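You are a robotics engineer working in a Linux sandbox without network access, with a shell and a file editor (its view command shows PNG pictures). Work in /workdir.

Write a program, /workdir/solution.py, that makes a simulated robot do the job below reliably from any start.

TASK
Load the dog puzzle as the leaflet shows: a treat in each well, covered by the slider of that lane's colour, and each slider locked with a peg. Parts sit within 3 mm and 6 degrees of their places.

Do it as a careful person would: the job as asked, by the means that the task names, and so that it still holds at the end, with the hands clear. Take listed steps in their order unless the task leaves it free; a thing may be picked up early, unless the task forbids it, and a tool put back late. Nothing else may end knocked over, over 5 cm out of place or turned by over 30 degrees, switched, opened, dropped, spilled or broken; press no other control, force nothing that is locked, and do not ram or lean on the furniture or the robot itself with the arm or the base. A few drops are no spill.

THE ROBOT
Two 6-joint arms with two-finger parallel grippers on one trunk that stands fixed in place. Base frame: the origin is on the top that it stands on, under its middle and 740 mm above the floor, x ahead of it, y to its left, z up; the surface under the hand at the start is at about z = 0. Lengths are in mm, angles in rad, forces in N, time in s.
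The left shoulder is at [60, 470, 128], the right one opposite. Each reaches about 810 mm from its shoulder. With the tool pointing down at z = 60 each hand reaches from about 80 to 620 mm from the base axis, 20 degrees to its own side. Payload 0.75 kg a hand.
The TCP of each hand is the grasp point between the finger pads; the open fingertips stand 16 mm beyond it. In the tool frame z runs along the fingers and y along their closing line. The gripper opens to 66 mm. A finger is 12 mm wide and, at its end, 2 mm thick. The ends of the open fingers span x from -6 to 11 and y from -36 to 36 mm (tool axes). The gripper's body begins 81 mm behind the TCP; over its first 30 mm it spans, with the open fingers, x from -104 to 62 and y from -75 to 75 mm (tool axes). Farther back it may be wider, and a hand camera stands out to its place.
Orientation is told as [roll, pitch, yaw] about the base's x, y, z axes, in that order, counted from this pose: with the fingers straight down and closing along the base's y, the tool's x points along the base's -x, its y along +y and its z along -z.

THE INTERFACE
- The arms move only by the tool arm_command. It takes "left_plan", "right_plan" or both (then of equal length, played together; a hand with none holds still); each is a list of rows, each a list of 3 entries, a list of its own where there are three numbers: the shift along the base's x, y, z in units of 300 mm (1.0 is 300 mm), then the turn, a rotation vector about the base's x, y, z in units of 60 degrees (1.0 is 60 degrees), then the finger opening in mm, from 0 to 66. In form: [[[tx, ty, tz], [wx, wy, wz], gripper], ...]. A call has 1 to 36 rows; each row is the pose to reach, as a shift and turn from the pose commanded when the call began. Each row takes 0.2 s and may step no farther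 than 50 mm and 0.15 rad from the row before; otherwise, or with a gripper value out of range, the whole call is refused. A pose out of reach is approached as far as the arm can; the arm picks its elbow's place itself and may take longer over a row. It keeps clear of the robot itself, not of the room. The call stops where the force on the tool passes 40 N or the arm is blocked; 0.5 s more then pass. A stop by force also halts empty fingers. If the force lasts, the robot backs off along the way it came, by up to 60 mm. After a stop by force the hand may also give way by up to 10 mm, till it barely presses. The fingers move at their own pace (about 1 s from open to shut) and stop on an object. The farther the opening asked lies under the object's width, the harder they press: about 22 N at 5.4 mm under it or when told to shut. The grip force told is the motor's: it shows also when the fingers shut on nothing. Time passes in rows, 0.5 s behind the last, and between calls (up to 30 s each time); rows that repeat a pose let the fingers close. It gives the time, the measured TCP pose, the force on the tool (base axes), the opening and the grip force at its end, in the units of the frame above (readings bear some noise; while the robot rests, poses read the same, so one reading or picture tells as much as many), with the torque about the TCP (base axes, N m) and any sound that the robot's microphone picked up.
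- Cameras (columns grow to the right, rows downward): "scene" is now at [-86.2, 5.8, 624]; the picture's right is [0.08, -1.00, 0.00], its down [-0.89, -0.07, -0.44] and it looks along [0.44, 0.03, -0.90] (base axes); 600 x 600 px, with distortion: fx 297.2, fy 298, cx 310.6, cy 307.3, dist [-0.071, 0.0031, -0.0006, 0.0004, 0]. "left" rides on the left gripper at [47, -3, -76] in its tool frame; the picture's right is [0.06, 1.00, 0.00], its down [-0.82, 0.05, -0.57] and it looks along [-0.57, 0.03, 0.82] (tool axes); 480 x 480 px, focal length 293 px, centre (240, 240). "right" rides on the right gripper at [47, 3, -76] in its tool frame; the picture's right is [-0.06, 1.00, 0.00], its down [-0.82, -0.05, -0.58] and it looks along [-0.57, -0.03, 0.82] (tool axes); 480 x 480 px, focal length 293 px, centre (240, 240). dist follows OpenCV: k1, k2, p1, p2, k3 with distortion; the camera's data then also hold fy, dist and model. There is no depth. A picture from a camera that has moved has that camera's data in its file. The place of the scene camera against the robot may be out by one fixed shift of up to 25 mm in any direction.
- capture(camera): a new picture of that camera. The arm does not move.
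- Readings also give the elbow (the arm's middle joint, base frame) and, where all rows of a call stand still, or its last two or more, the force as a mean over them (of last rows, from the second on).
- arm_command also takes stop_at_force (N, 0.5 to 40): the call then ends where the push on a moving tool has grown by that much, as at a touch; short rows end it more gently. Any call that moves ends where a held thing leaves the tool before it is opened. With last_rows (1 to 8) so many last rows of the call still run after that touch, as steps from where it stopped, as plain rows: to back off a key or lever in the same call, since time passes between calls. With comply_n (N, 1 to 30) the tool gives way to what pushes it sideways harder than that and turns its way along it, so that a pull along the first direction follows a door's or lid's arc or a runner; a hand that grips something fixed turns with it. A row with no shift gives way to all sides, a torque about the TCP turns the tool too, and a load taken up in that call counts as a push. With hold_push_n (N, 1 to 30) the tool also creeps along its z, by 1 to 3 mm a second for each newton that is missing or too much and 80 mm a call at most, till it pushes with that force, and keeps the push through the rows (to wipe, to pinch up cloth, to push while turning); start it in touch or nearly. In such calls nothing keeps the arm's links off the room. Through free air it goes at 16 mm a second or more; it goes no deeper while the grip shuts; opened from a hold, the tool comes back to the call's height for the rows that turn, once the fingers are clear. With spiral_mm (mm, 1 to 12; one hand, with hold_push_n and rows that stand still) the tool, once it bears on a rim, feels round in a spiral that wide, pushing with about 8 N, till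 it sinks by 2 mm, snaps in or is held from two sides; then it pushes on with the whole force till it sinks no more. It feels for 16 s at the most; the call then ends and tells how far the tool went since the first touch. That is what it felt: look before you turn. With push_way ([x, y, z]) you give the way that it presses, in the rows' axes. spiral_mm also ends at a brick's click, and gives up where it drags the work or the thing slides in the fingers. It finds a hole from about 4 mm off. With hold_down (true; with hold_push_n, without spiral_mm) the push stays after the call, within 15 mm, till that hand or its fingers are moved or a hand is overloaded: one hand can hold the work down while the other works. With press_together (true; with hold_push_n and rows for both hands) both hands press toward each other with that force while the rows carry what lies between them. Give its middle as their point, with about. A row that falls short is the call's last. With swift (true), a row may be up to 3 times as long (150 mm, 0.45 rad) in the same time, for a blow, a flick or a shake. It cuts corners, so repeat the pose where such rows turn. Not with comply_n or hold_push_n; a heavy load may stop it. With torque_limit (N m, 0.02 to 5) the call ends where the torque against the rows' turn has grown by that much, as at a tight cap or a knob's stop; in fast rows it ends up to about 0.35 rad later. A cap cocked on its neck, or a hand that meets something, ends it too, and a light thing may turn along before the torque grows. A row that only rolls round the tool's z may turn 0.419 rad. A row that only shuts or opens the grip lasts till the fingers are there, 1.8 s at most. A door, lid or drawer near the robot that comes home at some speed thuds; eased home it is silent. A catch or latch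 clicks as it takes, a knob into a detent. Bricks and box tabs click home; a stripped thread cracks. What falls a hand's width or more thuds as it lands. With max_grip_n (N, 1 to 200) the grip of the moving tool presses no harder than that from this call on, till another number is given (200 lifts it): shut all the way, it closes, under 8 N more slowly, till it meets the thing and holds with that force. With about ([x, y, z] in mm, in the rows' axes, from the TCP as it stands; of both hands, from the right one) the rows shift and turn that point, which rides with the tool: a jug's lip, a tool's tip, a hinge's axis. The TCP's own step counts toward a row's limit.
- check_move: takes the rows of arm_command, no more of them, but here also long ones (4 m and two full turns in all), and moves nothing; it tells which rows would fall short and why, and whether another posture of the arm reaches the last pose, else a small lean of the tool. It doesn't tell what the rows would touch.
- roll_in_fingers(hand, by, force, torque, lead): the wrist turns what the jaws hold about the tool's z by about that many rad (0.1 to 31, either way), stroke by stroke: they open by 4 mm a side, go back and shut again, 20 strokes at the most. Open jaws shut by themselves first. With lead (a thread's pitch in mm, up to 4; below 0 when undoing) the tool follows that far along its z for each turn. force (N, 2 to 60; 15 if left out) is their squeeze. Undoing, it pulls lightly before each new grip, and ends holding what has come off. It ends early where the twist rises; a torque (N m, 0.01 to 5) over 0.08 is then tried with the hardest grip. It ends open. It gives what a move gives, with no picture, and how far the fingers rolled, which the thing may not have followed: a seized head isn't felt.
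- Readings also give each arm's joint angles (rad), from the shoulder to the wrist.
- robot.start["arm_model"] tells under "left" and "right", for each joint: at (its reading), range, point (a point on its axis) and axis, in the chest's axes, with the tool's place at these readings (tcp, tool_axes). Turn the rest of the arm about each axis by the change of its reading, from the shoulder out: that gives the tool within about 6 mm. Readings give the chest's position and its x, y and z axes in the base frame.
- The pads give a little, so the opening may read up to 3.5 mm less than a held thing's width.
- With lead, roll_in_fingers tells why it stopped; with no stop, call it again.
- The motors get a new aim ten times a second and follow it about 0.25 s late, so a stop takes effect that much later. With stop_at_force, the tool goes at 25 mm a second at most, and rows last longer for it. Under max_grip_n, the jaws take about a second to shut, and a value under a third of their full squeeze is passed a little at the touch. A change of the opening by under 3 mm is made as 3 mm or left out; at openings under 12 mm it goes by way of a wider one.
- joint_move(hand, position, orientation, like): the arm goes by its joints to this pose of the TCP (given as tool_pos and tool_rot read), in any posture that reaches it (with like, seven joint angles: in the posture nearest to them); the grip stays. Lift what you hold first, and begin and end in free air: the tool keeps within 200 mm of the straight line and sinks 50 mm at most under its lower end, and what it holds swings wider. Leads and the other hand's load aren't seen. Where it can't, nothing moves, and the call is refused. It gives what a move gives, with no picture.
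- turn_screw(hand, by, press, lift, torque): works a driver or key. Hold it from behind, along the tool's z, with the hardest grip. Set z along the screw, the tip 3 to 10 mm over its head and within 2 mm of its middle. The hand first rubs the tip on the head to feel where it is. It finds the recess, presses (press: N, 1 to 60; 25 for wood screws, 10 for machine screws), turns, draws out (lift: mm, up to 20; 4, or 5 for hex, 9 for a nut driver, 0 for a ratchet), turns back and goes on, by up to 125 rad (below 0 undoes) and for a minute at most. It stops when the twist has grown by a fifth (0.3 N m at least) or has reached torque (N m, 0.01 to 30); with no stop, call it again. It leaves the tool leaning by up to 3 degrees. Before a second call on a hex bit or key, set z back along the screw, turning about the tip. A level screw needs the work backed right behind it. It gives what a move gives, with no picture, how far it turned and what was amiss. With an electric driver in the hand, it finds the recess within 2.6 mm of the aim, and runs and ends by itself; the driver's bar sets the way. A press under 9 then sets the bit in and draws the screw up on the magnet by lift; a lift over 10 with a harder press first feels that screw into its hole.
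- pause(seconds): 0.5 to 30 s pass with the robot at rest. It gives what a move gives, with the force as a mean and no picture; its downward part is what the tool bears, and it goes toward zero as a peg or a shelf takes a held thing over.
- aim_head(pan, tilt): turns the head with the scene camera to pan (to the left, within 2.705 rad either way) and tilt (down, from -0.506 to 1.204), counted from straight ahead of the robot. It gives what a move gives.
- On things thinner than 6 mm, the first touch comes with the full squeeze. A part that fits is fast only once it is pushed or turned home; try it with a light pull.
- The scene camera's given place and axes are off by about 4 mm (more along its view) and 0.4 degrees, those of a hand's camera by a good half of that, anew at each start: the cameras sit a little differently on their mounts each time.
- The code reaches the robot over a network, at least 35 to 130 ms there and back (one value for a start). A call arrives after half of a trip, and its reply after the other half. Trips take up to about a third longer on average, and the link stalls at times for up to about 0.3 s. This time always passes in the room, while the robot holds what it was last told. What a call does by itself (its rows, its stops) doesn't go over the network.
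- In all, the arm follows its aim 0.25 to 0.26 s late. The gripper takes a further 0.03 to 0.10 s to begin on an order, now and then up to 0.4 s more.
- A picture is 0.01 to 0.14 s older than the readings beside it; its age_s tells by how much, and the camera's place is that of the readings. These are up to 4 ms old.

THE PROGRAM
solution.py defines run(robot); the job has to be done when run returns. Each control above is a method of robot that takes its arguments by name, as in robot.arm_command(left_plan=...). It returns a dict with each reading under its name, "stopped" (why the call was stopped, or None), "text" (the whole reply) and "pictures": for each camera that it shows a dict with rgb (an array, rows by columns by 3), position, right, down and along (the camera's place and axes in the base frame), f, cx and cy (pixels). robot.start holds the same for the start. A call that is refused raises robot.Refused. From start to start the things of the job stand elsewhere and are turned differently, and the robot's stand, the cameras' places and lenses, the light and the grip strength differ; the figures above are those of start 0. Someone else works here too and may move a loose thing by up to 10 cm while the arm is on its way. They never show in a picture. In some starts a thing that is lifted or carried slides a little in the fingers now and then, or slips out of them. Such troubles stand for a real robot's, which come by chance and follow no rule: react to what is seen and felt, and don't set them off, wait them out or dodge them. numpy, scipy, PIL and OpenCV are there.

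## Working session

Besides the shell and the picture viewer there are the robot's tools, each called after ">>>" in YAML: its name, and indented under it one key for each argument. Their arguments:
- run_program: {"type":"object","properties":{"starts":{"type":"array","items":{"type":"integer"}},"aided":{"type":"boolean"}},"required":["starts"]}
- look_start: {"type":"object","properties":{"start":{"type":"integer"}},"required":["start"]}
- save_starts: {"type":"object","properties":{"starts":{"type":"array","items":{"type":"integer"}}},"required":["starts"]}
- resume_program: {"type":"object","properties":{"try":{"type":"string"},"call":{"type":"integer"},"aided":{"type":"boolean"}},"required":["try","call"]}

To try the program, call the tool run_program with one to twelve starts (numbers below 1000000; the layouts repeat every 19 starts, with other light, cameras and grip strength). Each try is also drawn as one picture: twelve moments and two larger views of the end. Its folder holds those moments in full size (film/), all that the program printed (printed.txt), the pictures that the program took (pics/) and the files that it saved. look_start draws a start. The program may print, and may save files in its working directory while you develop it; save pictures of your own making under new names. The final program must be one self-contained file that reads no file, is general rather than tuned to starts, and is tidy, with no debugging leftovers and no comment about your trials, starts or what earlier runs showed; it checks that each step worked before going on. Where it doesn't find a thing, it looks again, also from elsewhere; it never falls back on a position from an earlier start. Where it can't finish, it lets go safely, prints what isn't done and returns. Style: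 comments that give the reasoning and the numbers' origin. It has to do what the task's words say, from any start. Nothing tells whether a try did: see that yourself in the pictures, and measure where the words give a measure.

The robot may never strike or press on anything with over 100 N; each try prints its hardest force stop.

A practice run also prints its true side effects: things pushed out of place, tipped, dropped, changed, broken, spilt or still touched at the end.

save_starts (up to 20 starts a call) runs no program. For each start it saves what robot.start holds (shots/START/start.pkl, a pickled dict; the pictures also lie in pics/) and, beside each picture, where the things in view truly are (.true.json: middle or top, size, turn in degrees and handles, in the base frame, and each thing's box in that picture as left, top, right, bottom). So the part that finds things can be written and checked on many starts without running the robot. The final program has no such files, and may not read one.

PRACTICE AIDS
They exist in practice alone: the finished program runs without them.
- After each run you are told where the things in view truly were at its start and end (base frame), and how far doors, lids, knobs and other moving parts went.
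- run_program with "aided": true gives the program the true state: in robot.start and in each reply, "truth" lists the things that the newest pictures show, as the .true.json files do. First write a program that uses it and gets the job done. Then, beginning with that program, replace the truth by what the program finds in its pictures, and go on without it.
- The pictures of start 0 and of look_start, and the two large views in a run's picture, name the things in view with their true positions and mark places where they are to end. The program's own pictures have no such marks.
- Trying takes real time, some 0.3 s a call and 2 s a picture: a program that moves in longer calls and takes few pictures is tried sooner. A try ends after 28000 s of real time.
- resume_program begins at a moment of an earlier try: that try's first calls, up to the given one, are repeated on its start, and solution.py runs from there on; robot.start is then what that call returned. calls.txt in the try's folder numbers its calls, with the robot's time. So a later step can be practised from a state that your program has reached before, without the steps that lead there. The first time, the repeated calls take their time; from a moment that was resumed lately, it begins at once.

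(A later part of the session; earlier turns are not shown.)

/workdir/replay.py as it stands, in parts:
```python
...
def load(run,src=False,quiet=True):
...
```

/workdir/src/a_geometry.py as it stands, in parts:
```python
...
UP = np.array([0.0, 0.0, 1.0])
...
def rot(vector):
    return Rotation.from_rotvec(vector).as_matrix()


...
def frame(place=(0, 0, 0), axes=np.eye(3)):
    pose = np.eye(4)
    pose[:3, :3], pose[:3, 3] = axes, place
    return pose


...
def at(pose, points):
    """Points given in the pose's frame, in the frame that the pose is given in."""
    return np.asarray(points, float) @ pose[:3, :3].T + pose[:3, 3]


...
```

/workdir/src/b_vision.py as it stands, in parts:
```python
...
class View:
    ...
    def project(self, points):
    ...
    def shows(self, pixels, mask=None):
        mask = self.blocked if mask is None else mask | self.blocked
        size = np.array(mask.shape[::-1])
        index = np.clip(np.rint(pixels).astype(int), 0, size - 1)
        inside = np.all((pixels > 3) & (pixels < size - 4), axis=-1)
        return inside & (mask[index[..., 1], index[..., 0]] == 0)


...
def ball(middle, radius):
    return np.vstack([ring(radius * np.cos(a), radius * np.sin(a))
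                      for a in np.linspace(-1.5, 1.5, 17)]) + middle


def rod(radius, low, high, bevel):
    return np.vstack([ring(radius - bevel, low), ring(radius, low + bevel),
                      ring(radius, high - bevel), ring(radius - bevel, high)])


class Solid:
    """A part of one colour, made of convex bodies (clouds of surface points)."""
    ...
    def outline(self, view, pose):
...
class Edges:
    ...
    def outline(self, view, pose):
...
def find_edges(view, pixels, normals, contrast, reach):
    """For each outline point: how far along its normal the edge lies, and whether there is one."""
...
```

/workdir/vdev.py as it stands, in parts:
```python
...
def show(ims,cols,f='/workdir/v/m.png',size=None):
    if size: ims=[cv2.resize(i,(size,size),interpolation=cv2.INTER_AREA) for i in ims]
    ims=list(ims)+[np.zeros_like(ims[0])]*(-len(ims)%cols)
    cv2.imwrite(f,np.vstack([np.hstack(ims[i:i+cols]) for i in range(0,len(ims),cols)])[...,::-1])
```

View /workdir/v/m.png

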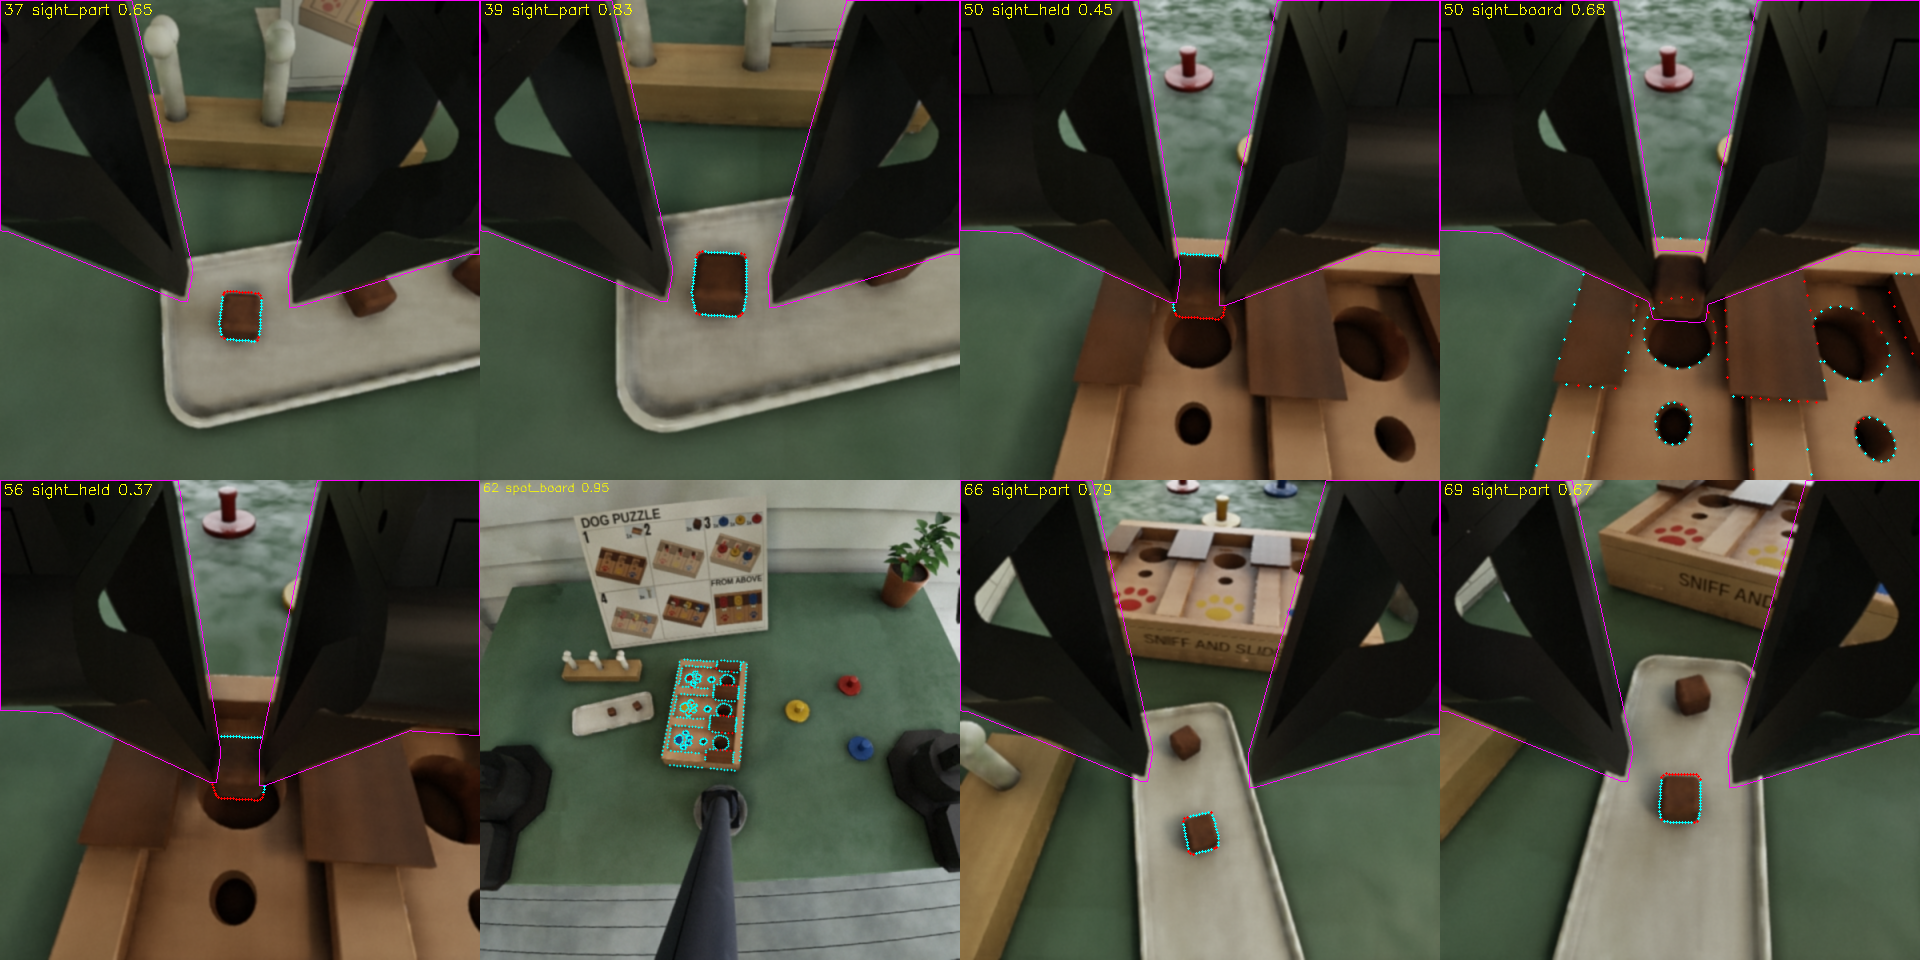

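```bash
cd /workdir; python3 replay.py 008 146:228; cp v/m.png v/m2.png; python3 replay.py 008 265:356
```

```text
(no output)
```

View /workdir/v/m2.png

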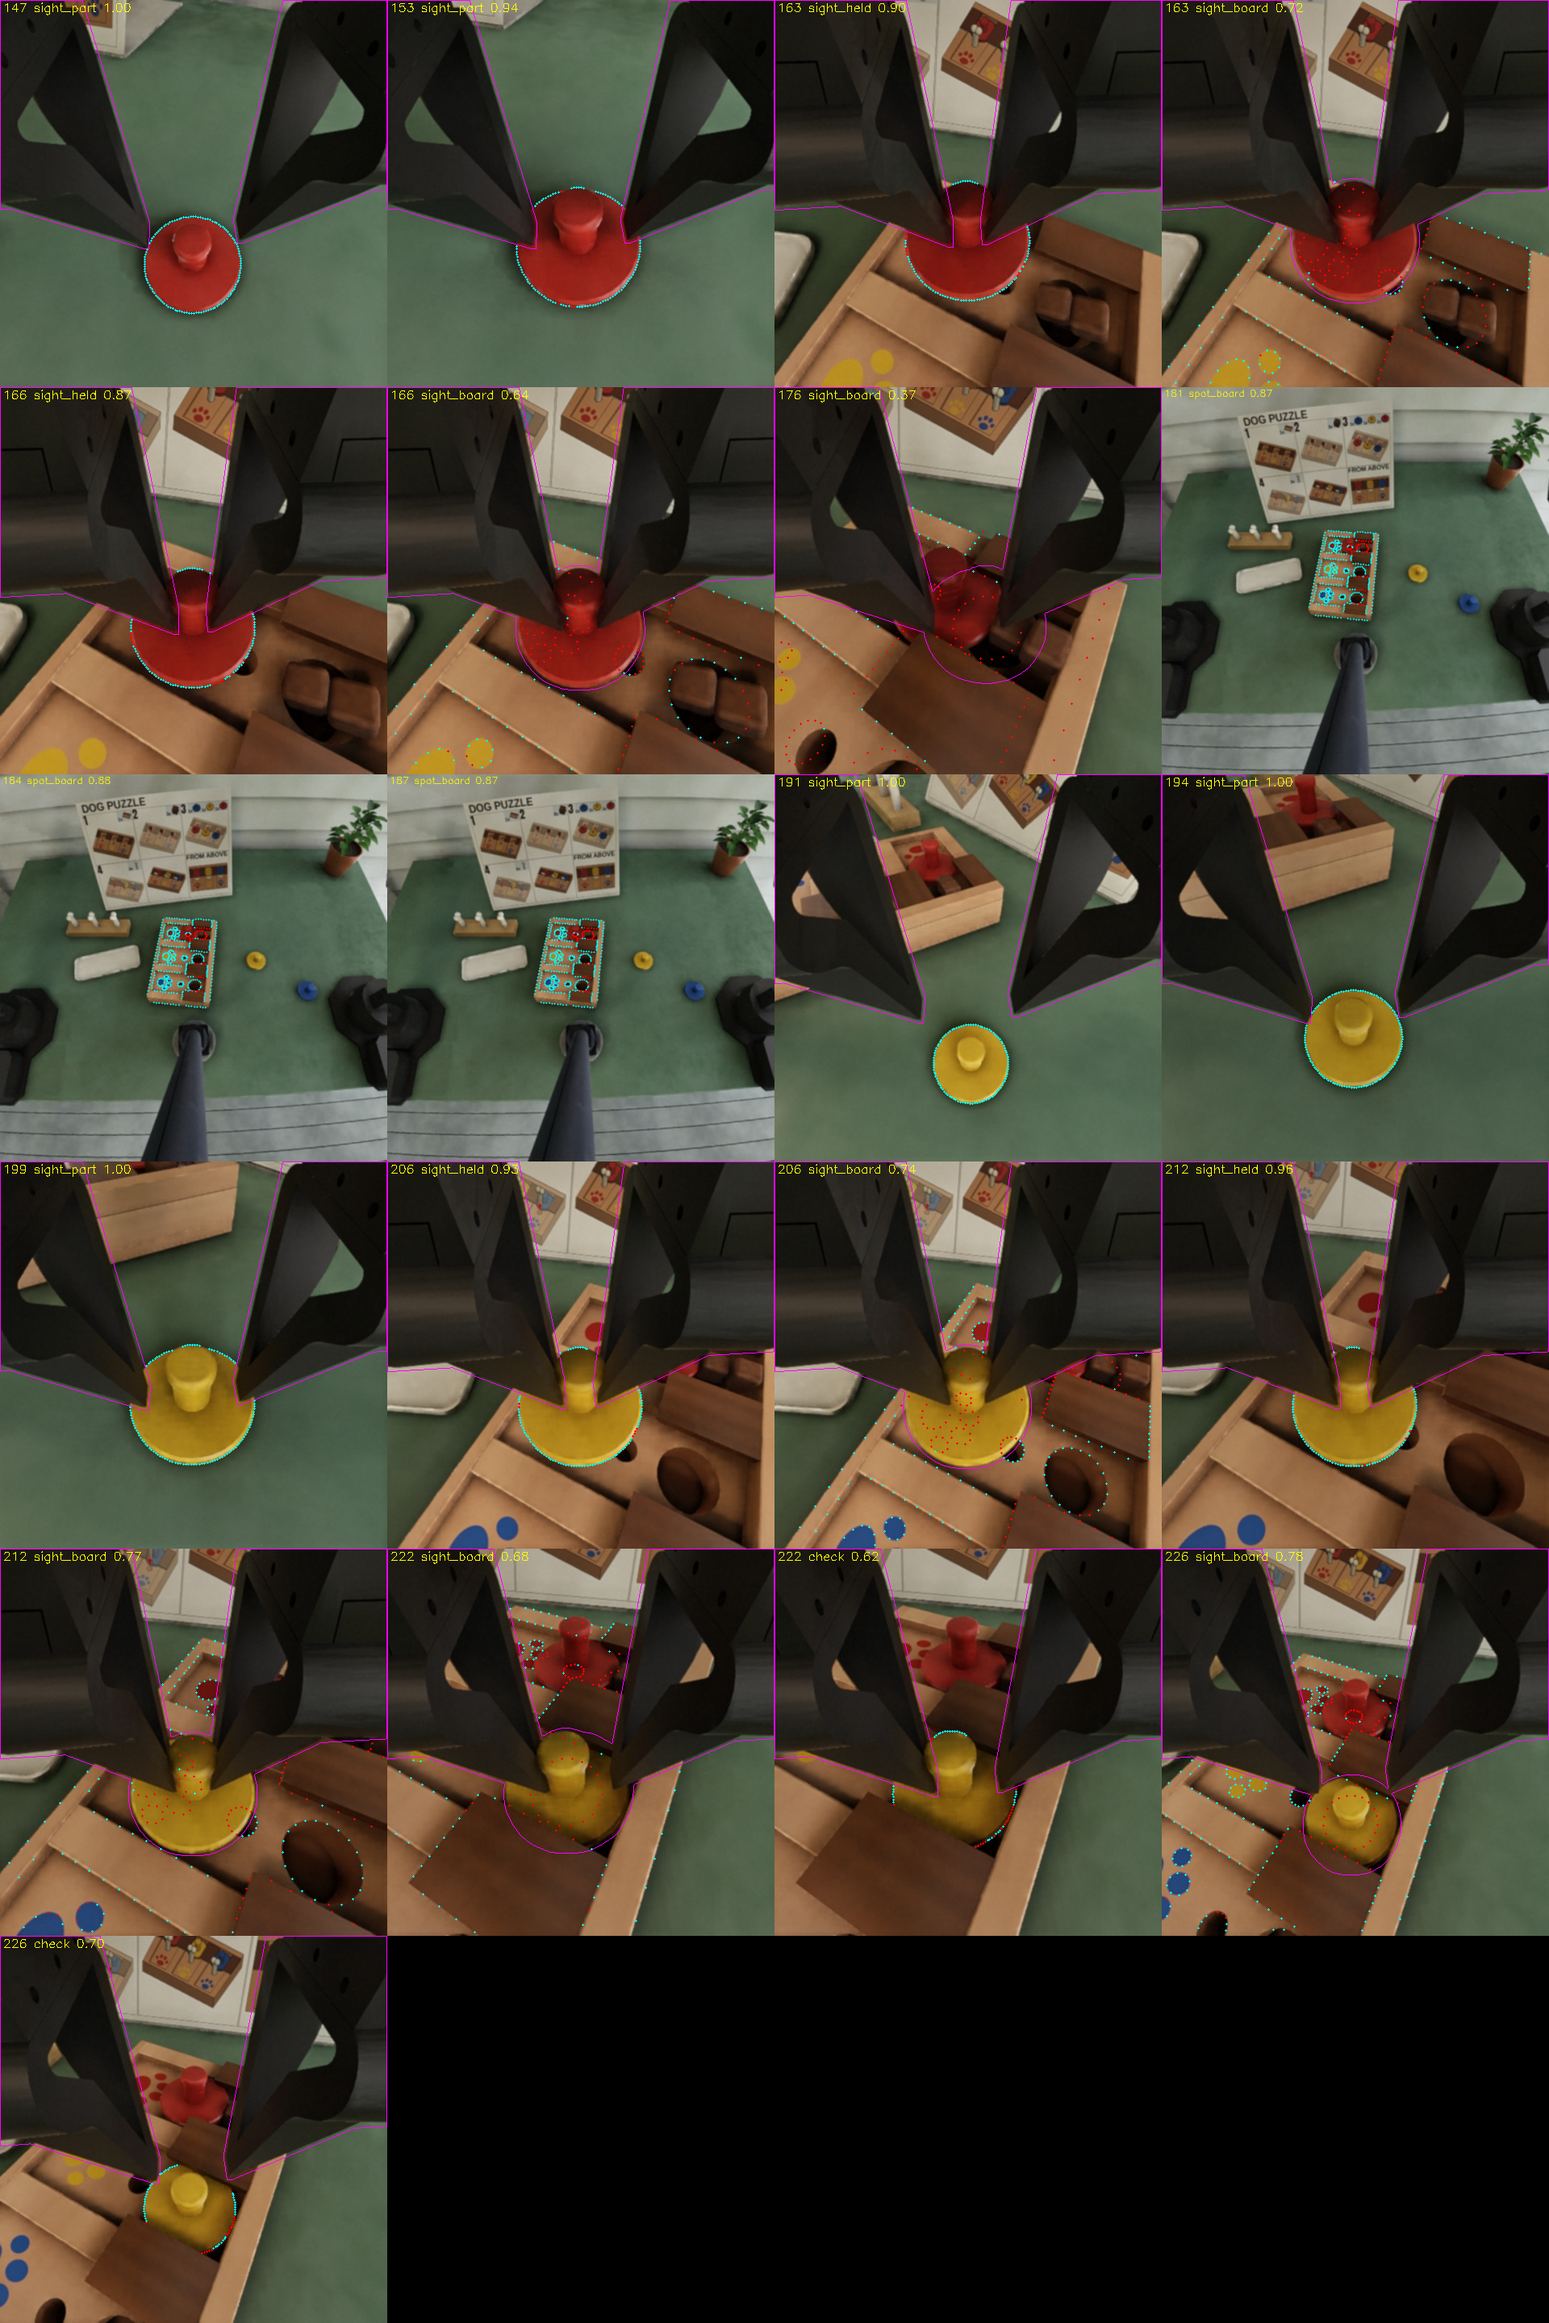

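View /workdir/v/m.png

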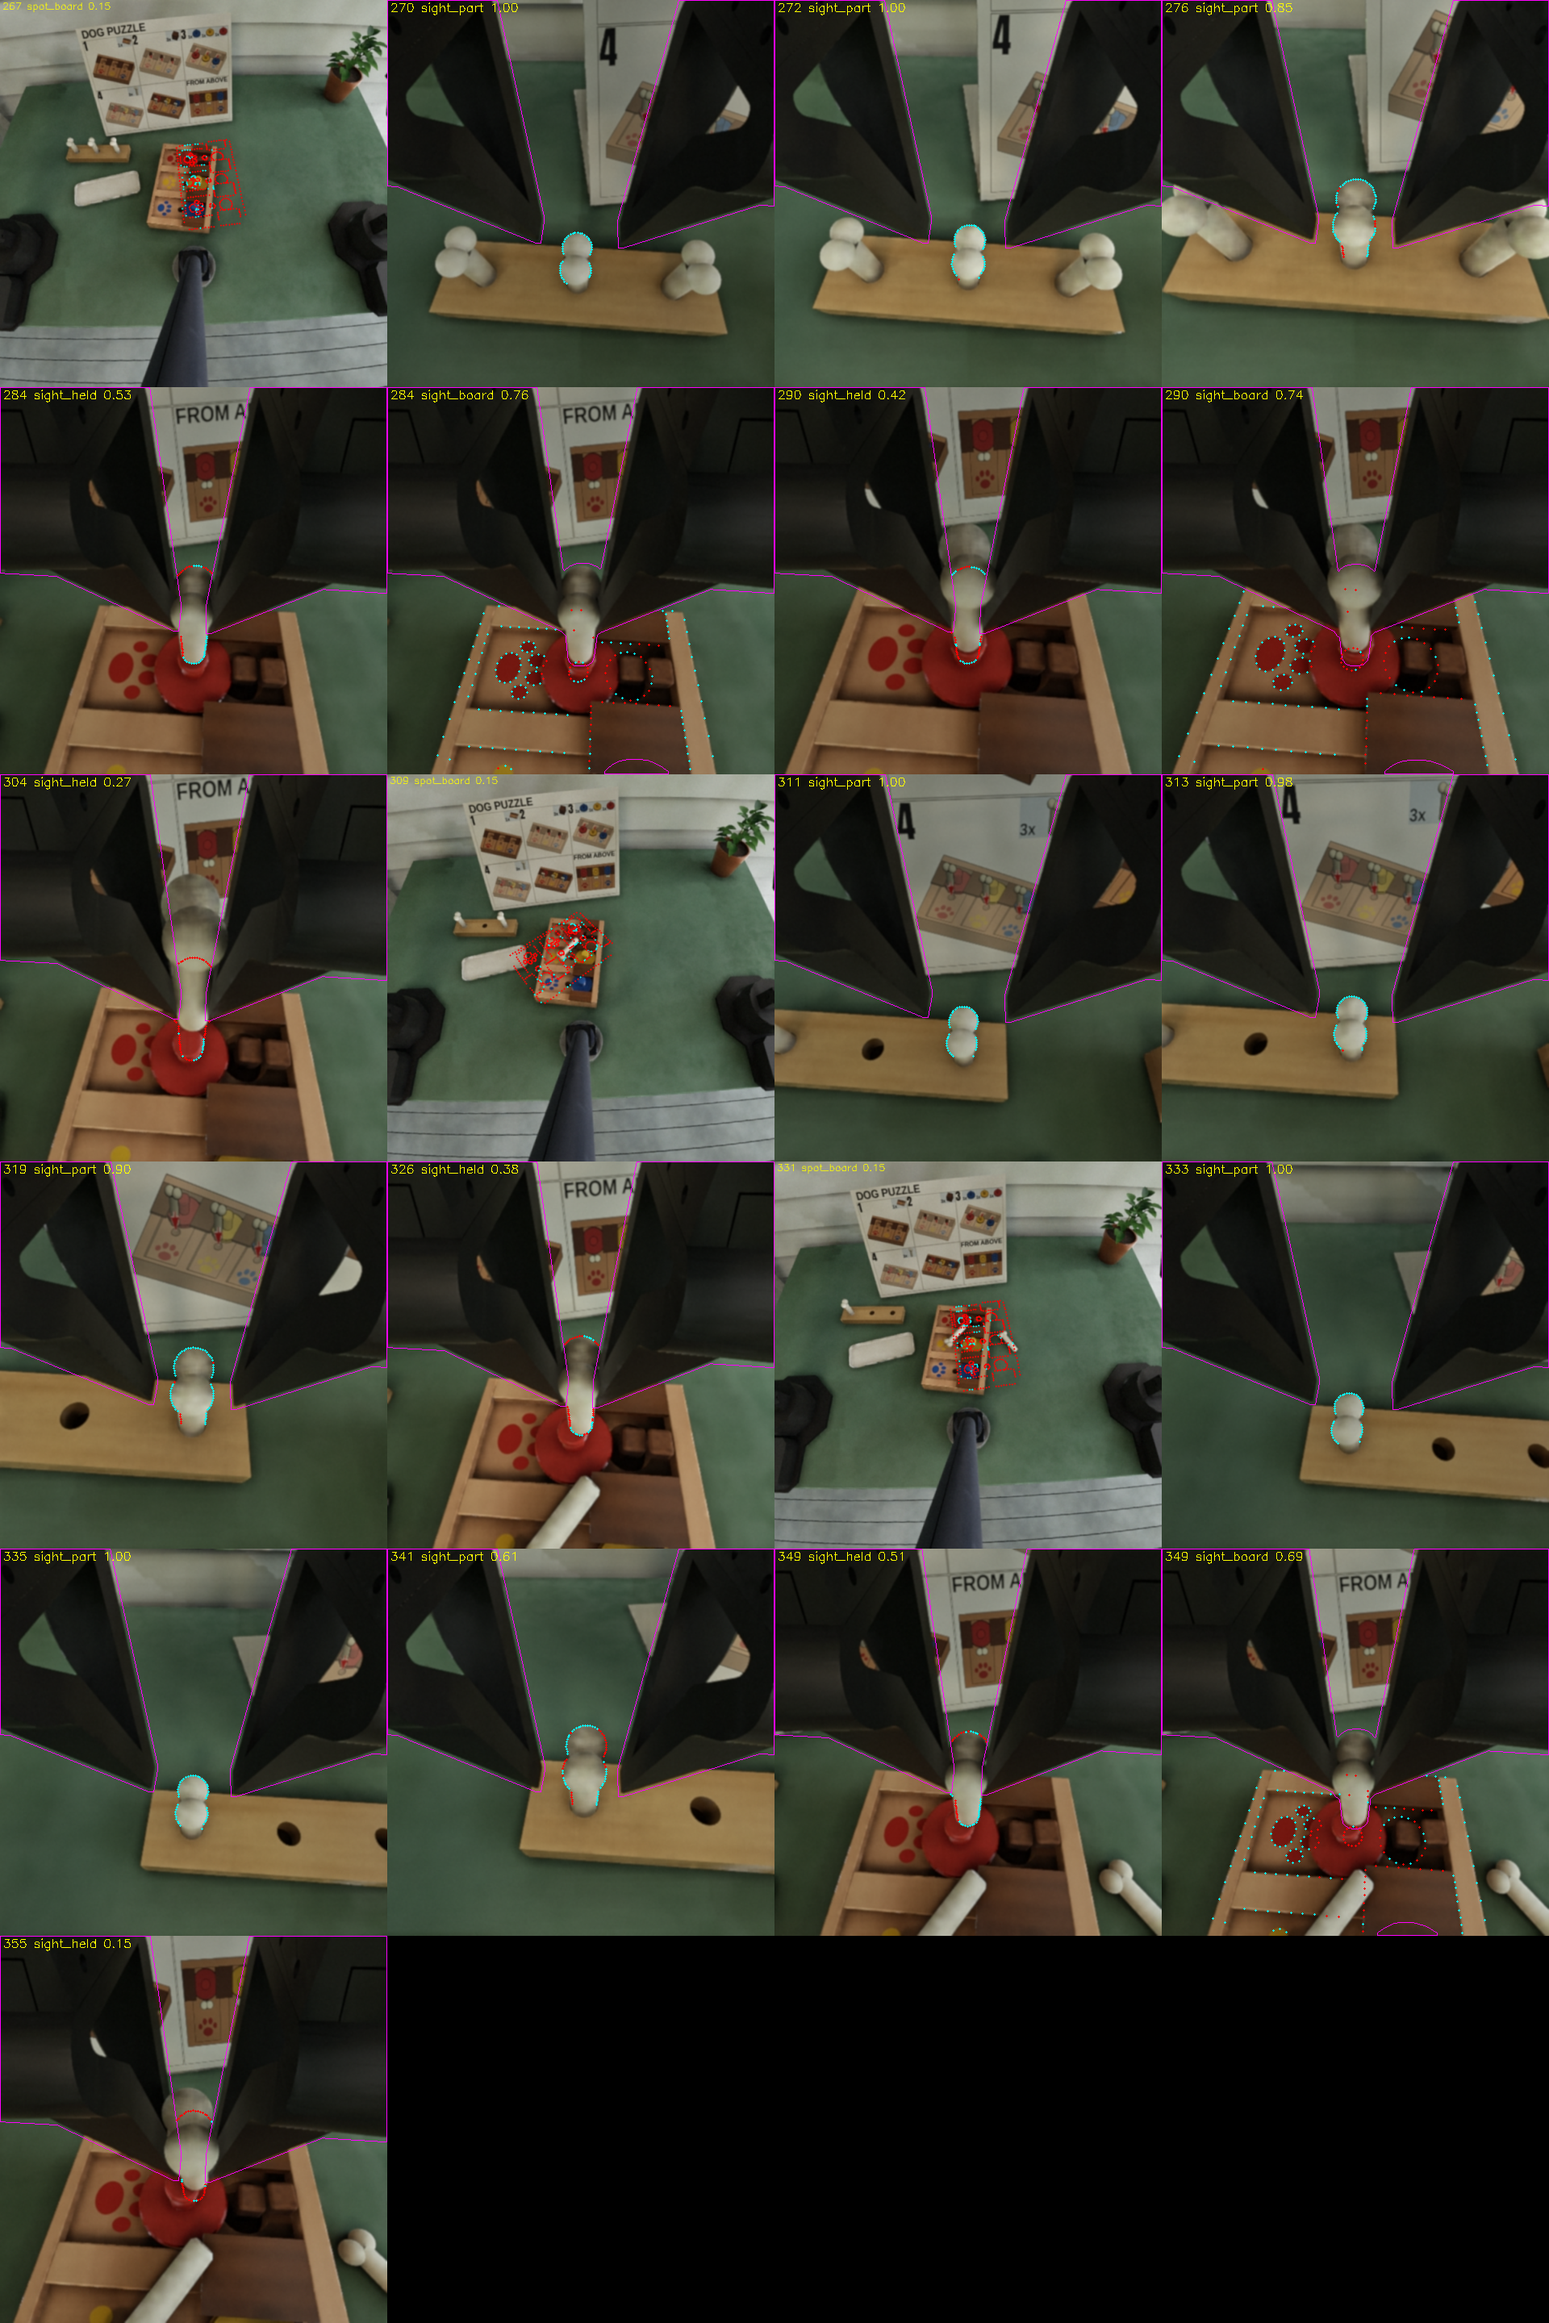

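```bash
cd /workdir && cat > t6.py <<'EOF'
from replay import *
from scipy.optimize import least_squares
import itertools
D=load('008'); G=D['G']; globals().update({k:G[k] for k in 'rod ball Solid find_edges at inverse frame rot UP Seated fit'.split()})
F={}
for f in D['fits']:
    k=(f['i'],f['by'])
    if k not in F or f['share']>F[k]['share']: F[k]=f
def treat(p):
    a,c,h=p
    return Solid('liver',[np.vstack([ball(np.array(s)*[a/2-c,a/2-c,h/2-c]+UP*h/2,c) for s in itertools.product((-1,1),repeat=3)])])
def slider(col): return lambda p:Solid(col,[rod(p[0],0,p[1],p[2]),rod(8,p[1],30,0),rod(p[3],27,p[4],1.0)])
def peg(p): return Solid('bone',[ball((-p[0],0,64),p[1]),ball((p[0],0,64),p[1]),rod(p[2],0,64,p[3])])
def bundle(groups,p0,sp,sig):
    # groups: (maker, [fits], wrap) sharing one pose
    x=np.r_[np.array(p0,float),np.zeros(6*len(groups))]; n=len(p0); S=np.r_[sp,np.tile(sig,len(groups))]; x0=x.copy()
    def pose(x,k): t=x[n+6*k:n+6*k+6]; P=groups[k][1][-1]['pose']; return frame(P[:3,3]+t[:3],rot(t[3:])@P[:3,:3])
    for it in range(5):
        data=[]
        for k,(mk,fs,zmin) in enumerate(groups):
            for f in fs:
                v=f['view']; X,N,C=mk(x[:n]).outline(v,pose(x,k)); U=v.project(X); ok=v.shows(U)&(X[:,2]>zmin)
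                o,fd=find_edges(v,U[ok],N[ok],C[ok],3); data.append((k,v,(U[ok]+N[ok]*o[:,None])[fd]))
        def res(x):
            r=[]
            for k,v,E in data:
                polys=[cv2.convexHull(v.project(at(pose(x,k),b)).astype(np.float32)) for b in groups[k][0](x[:n]).bodies]
                r+=[max(cv2.pointPolygonTest(P,(float(e[0]),float(e[1])),True) for P in polys) for e in E[::2]]
            return np.r_[np.array(r)/.5,(x-x0)/S]
        J=np.column_stack([(res(x+np.eye(len(x))[j]*S[j]*.05)-res(x-np.eye(len(x))[j]*S[j]*.05))/(S[j]*.1) for j in range(len(x))]); r=res(x)
        w=1/(1+(r/2)**2); H=(J.T*w)@J; x=x-np.linalg.solve(H,(J.T*w)@r)
    print('params',x[:n].round(2),'+-',np.sqrt(np.diag(np.linalg.inv(H)))[:n].round(2),'med px %.2f'%(np.median(abs(r))*.5),'z',[round(pose(x,k)[2,3],1) for k in range(len(groups))])
P=lambda *ii:[F[(i,'sight_part')] for i in ii]
bundle([(treat,P(33,37,39),-9),(treat,P(66,69,75),-9),(treat,P(99,102,104),-9)],[17,2.5,17],[1,2,1],[3,3,1,1e-3,1e-3,.1])
bundle([(slider('red'),P(144,147,153),-9),(slider('yellow'),P(191,194,199),-9),(slider('blue'),P(231,234,236),-9)],[28,6.5,1,9,33],[1,1,1,1,.5],[3,3,.7,1e-3,1e-3,1e-3])
H=lambda *ii:[F[(i,'sight_held')] for i in ii]
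bundle([(peg,P(270,272,276),24),(peg,P(311,313,319),24),(peg,P(333,335,341),24)]+[(peg,H(i),0) for i in(284,326,349)],[6,8,6,.8],[1,1,1,1],[3,3,.7,.03,.03,.1])
def crop(f,c,r,s): im=cv2.imread(f)[::-1,::-1,::-1]; return cv2.resize(im[c[1]-r:c[1]+r,c[0]-r:c[0]+r],(s,s),interpolation=cv2.INTER_CUBIC)
show([crop('runs/004_start13/pics/062_right.png',(238,280),65,450),crop('runs/004_start13/pics/050_left.png',(250,85),70,450),crop(D['dir']+'/pics/355_left.png',(240,330),90,450)],3)
EOF
python3 t6.py; python3 - <<'EOF'
import pickle
L=pickle.load(open('/workdir/runs/008_start17/log.pkl','rb'))
for i,(n,k,r) in enumerate(L):
    if n=='arm_command' and 'max_grip_n' in k and i<360:
        h='left' if 'left_plan' in k else 'right'
        if k[h+'_plan'][0][2]!=40: print(i,h,k[h+'_plan'][0][2],k['max_grip_n'],r[h+'_grip_width'],r[h+'_grasp_force'],'next',[(x[2][h+'_grip_width'],x[2][h+'_grasp_force']) for x in L[i+1:i+3] if x[0]=='arm_command'])
for i in (56,62,96,124): print(i,[(t['centre'],t['yaw'],t['foot_top_z'],t['tilt']) for t in L[i][2]['truth'] if 'liver' in t['name']])
print(L[41][2]['text'][-300:])
EOF
```

```text
params [16.85  3.3  17.19] +- [0.05 0.11 0.2 ] med px 0.20 z [np.float64(3.6), np.float64(3.8), np.float64(3.7)]
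params [27.9   9.2   3.6   8.89 32.97] +- [0.04 0.79 0.43 0.44 0.47] med px 0.24 z [np.float64(1.3), np.float64(1.3), np.float64(0.3)]
params [6.13 7.95 7.13 3.84] +- [0.05 0.02 0.06 1.39] med px 0.23 z [np.float64(4.2), np.float64(3.7), np.float64(3.7), np.float64(74.8), np.float64(77.2), np.float64(75.8)]
43 left 0.0 4.5 16.0 4.9 next [(16.0, 5.4), (16.0, 5.6)]
80 left 0.0 4.5 16.0 5.5 next [(16.0, 5.3), (16.0, 5.4)]
107 left 0.0 4.5 16.0 5.9 next [(16.0, 4.9), (16.0, 5.3)]
157 right 0.0 200.0 14.6 27.8 next [(14.6, 28.1), (14.6, 28.1)]
174 right 28.0 200.0 27.6 0.0 next [(28.6, 2.1)]
201 right 0.0 200.0 14.8 28.2 next [(14.8, 27.7), (14.8, 28.5)]
220 right 28.0 200.0 27.9 0.0 next [(27.9, 0.0)]
224 right 30.0 200.0 30.8 0.0 next [(30.8, 0.1)]
241 right 0.0 200.0 14.8 27.9 next [(14.8, 28.0), (14.8, 28.1)]
258 right 28.0 200.0 27.9 0.0 next [(27.9, 0.0)]
262 right 30.0 200.0 30.8 0.1 next [(30.8, 0.0)]
278 left 0.0 200.0 13.0 27.9 next [(13.2, 28.0), (13.2, 27.6)]
321 left 0.0 200.0 13.0 28.3 next [(13.0, 28.0), (13.0, 28.5)]
344 left 0.0 200.0 14.3 28.1 next [(14.3, 28.0), (14.3, 28.0)]
56 [([296.0, -23.0, 51.0], 173.0, [43.0, 60.0], 1), ([236.0, 247.0, 13.0], -72.0, [4.0, 21.0], 0), ([250.0, 188.0, 13.0], -52.0, [4.0, 21.0], 0)]
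62 [([299.0, -25.0, 21.0], 174.0, [12.0, 29.0], 0), ([236.0, 247.0, 13.0], -72.0, [4.0, 21.0], 0), ([250.0, 188.0, 13.0], -52.0, [4.0, 21.0], 0)]
96 [([299.0, -26.0, 21.0], 174.0, [12.0, 29.0], 0), ([296.0, -16.0, 37.0], -95.0, [27.0, 47.0], 11), ([250.0, 188.0, 13.0], -52.0, [4.0, 21.0], 0)]
124 [([302.0, -22.0, 21.0], -176.0, [12.0, 29.0], 0), ([299.0, -10.0, 37.0], -92.0, [25.0, 49.0], 25), ([297.0, -27.0, 41.0], -98.0, [29.0, 52.0], 65)]
2
right_joint angles: [-0.005, -0.44, 0.0, 1.96, 0.019, 1.623, 0.014]
right_elbow: [-13.9, -470.1, 425.1]
left joints allow a turn about the tool's z of: [3.84, -2.094]
chest position: [-0.0, -0.0, 128.1]
chest axes: [[1.0, 0.0, 0.0], [0.0, 1.0, 0.0], [0.0, 0.0, 1.0]]
head pan, tilt: [-0.044, 1.129][ WARN:0@43.815] global loadsave.cpp:275 findDecoder imread_('/workdir/runs/008_start17/pics/355_left.png'): can't open/read file: check file path/integrity
Traceback (most recent call last):
  File "/workdir/t6.py", line 39, in <module>
    show([crop('runs/004_start13/pics/062_right.png',(238,280),65,450),crop('runs/004_start13/pics/050_left.png',(250,85),70,450),crop(D['dir']+'/pics/355_left.png',(240,330),90,450)],3)
                                                                                                                                  ~~~~^^^^^^^^^^^^^^^^^^^^^^^^^^^^^^^^^^^^^^^^^^^^^^^^
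  File "/workdir/t6.py", line 38, in crop
    def crop(f,c,r,s): im=cv2.imread(f)[::-1,::-1,::-1]; return cv2.resize(im[c[1]-r:c[1]+r,c[0]-r:c[0]+r],(s,s),interpolation=cv2.INTER_CUBIC)
                          ~~~~~~~~~~~~~^^^^^^^^^^^^^^^^
TypeError: 'NoneType' object is not subscriptable
```

View /workdir/v/m.png

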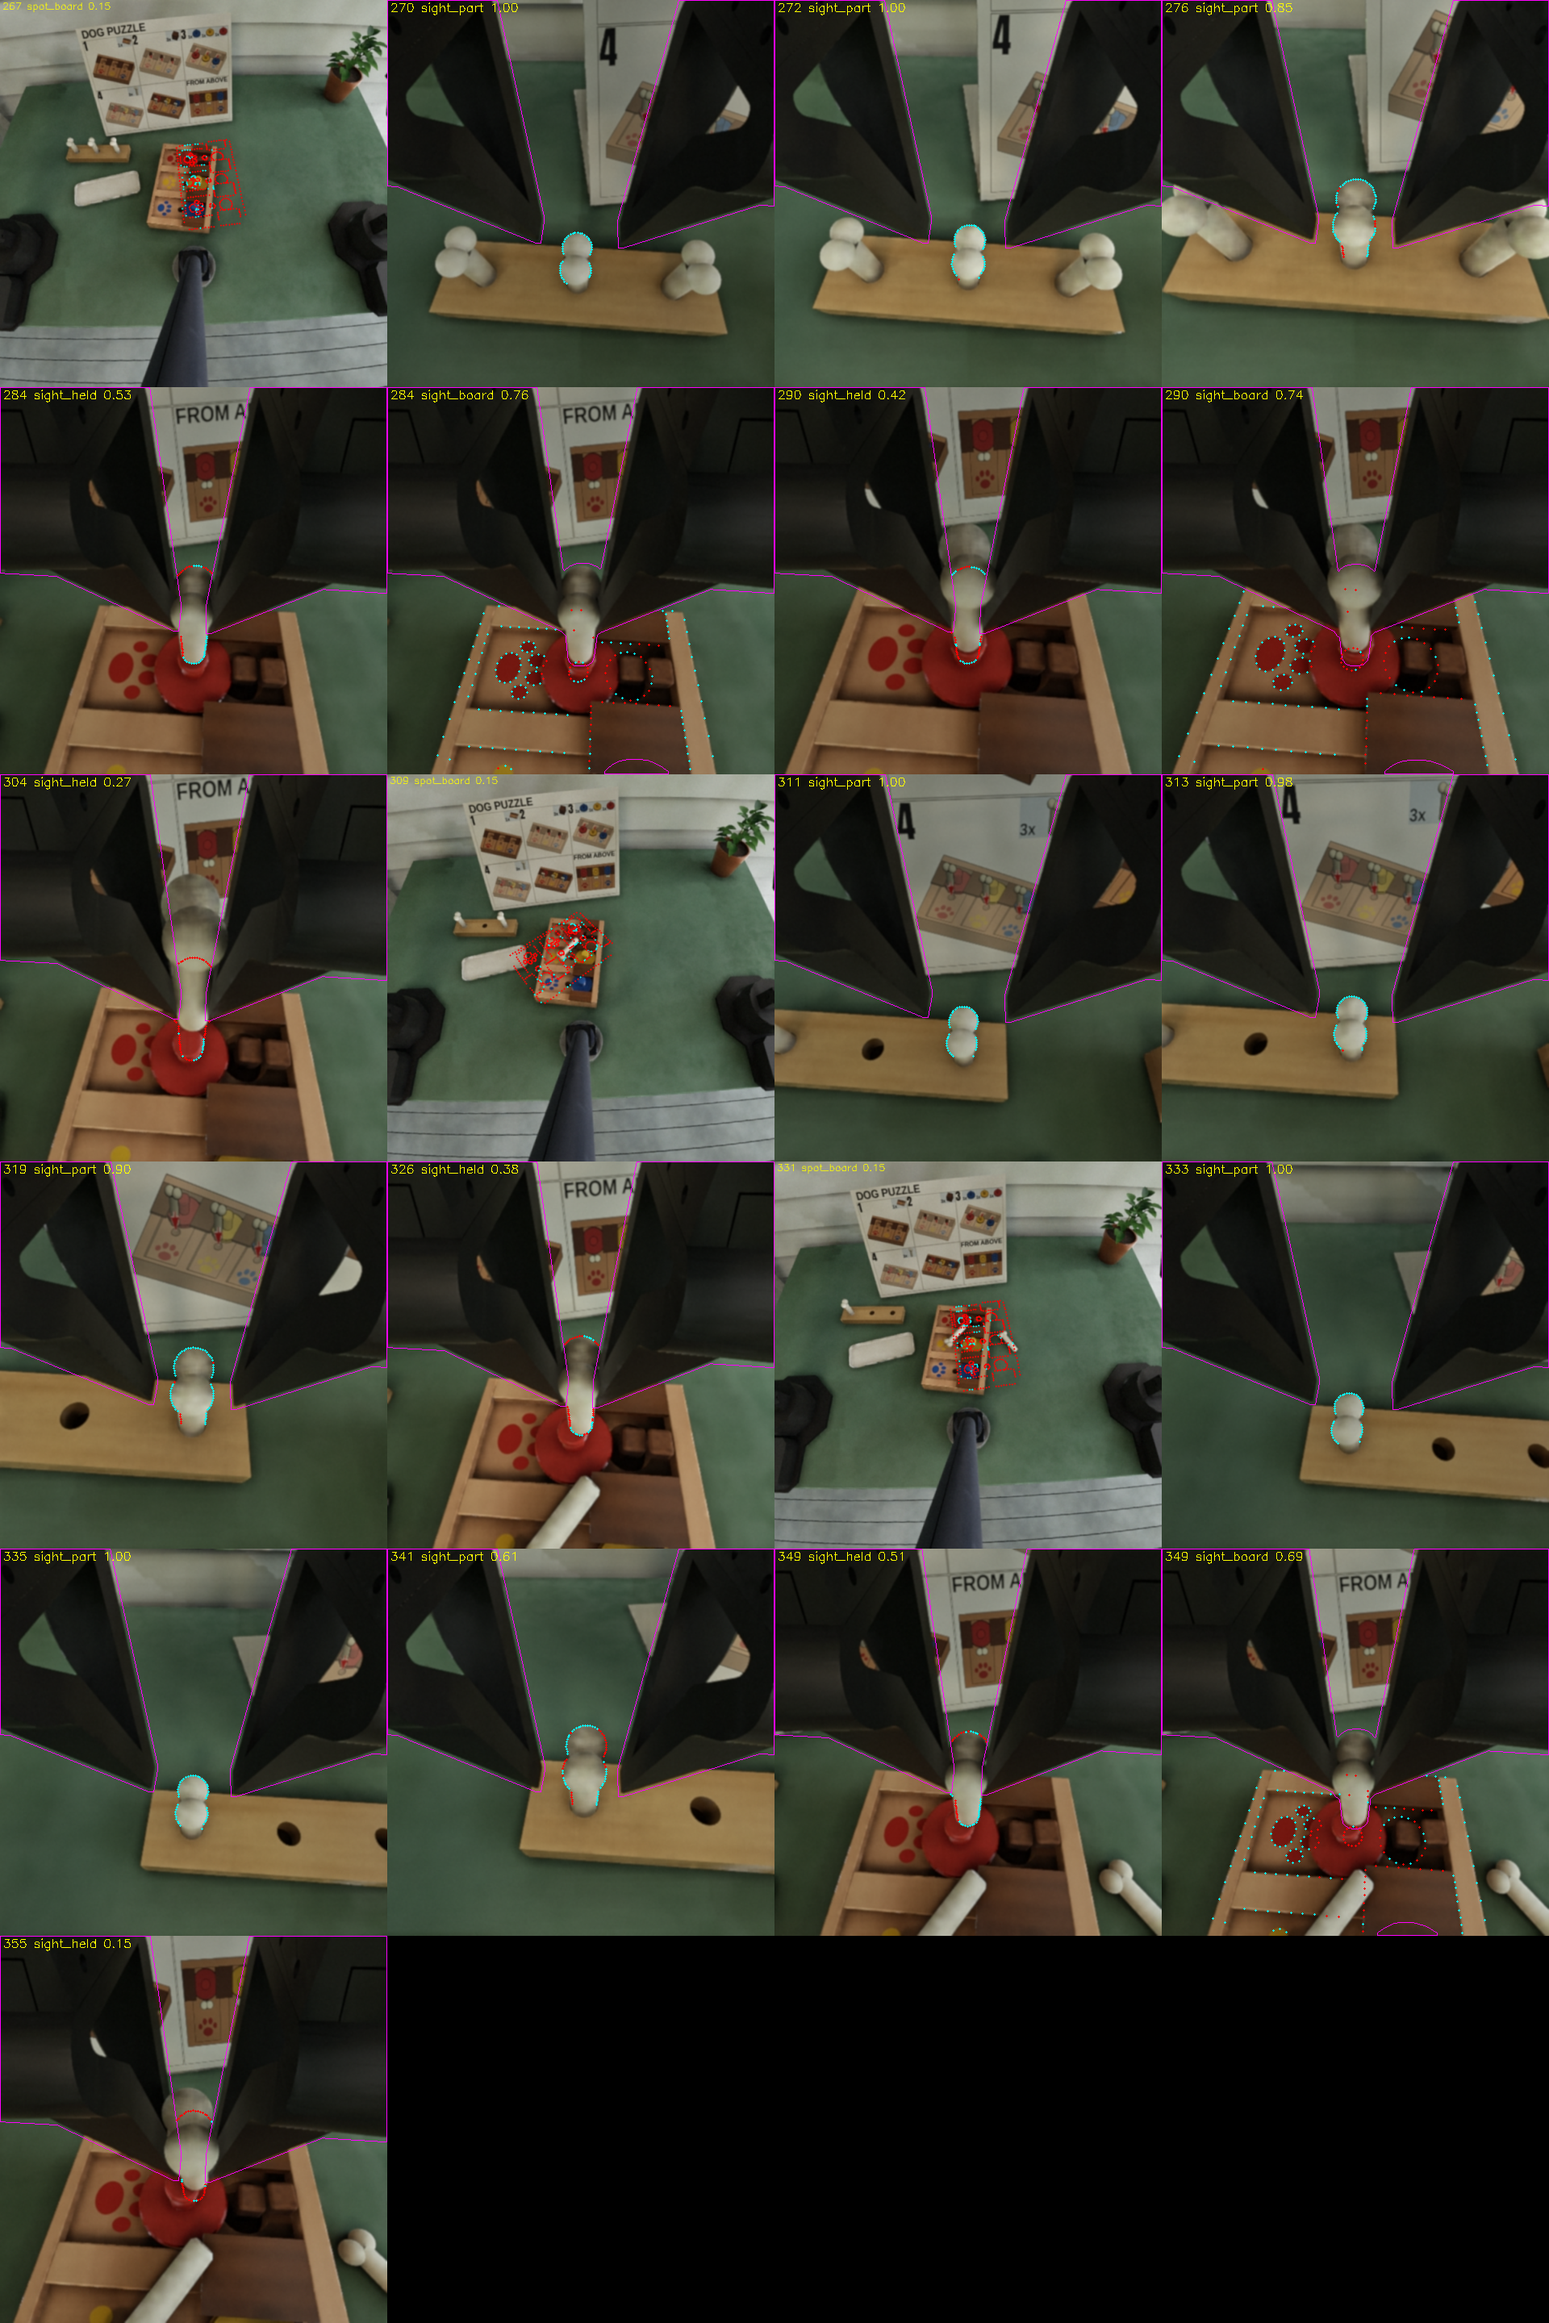

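```bash
cd /workdir && cat > t7.py <<'EOF'
import cv2,pickle,numpy as np
from vdev import show
L=pickle.load(open('runs/008_start17/log.pkl','rb'))
def crop(im,c,r,s=400):
    if isinstance(im,str): im=cv2.imread(im)[...,::-1]
    im=np.ascontiguousarray(im[::-1,::-1]); return cv2.resize(im[c[1]-r:c[1]+r,c[0]-r:c[0]+r],(s,s),interpolation=cv2.INTER_CUBIC)
P=lambda i:L[i][2]['pictures']['left']['rgb']
show([crop('runs/004_start13/pics/062_right.png',(238,280),60),crop('runs/004_start13/pics/050_left.png',(200,80),65),crop(P(355),(210,410),70),crop(P(349),(240,290),70)],4,f='v/c.png')
EOF
python3 t7.py
```

```text
(no output)
```

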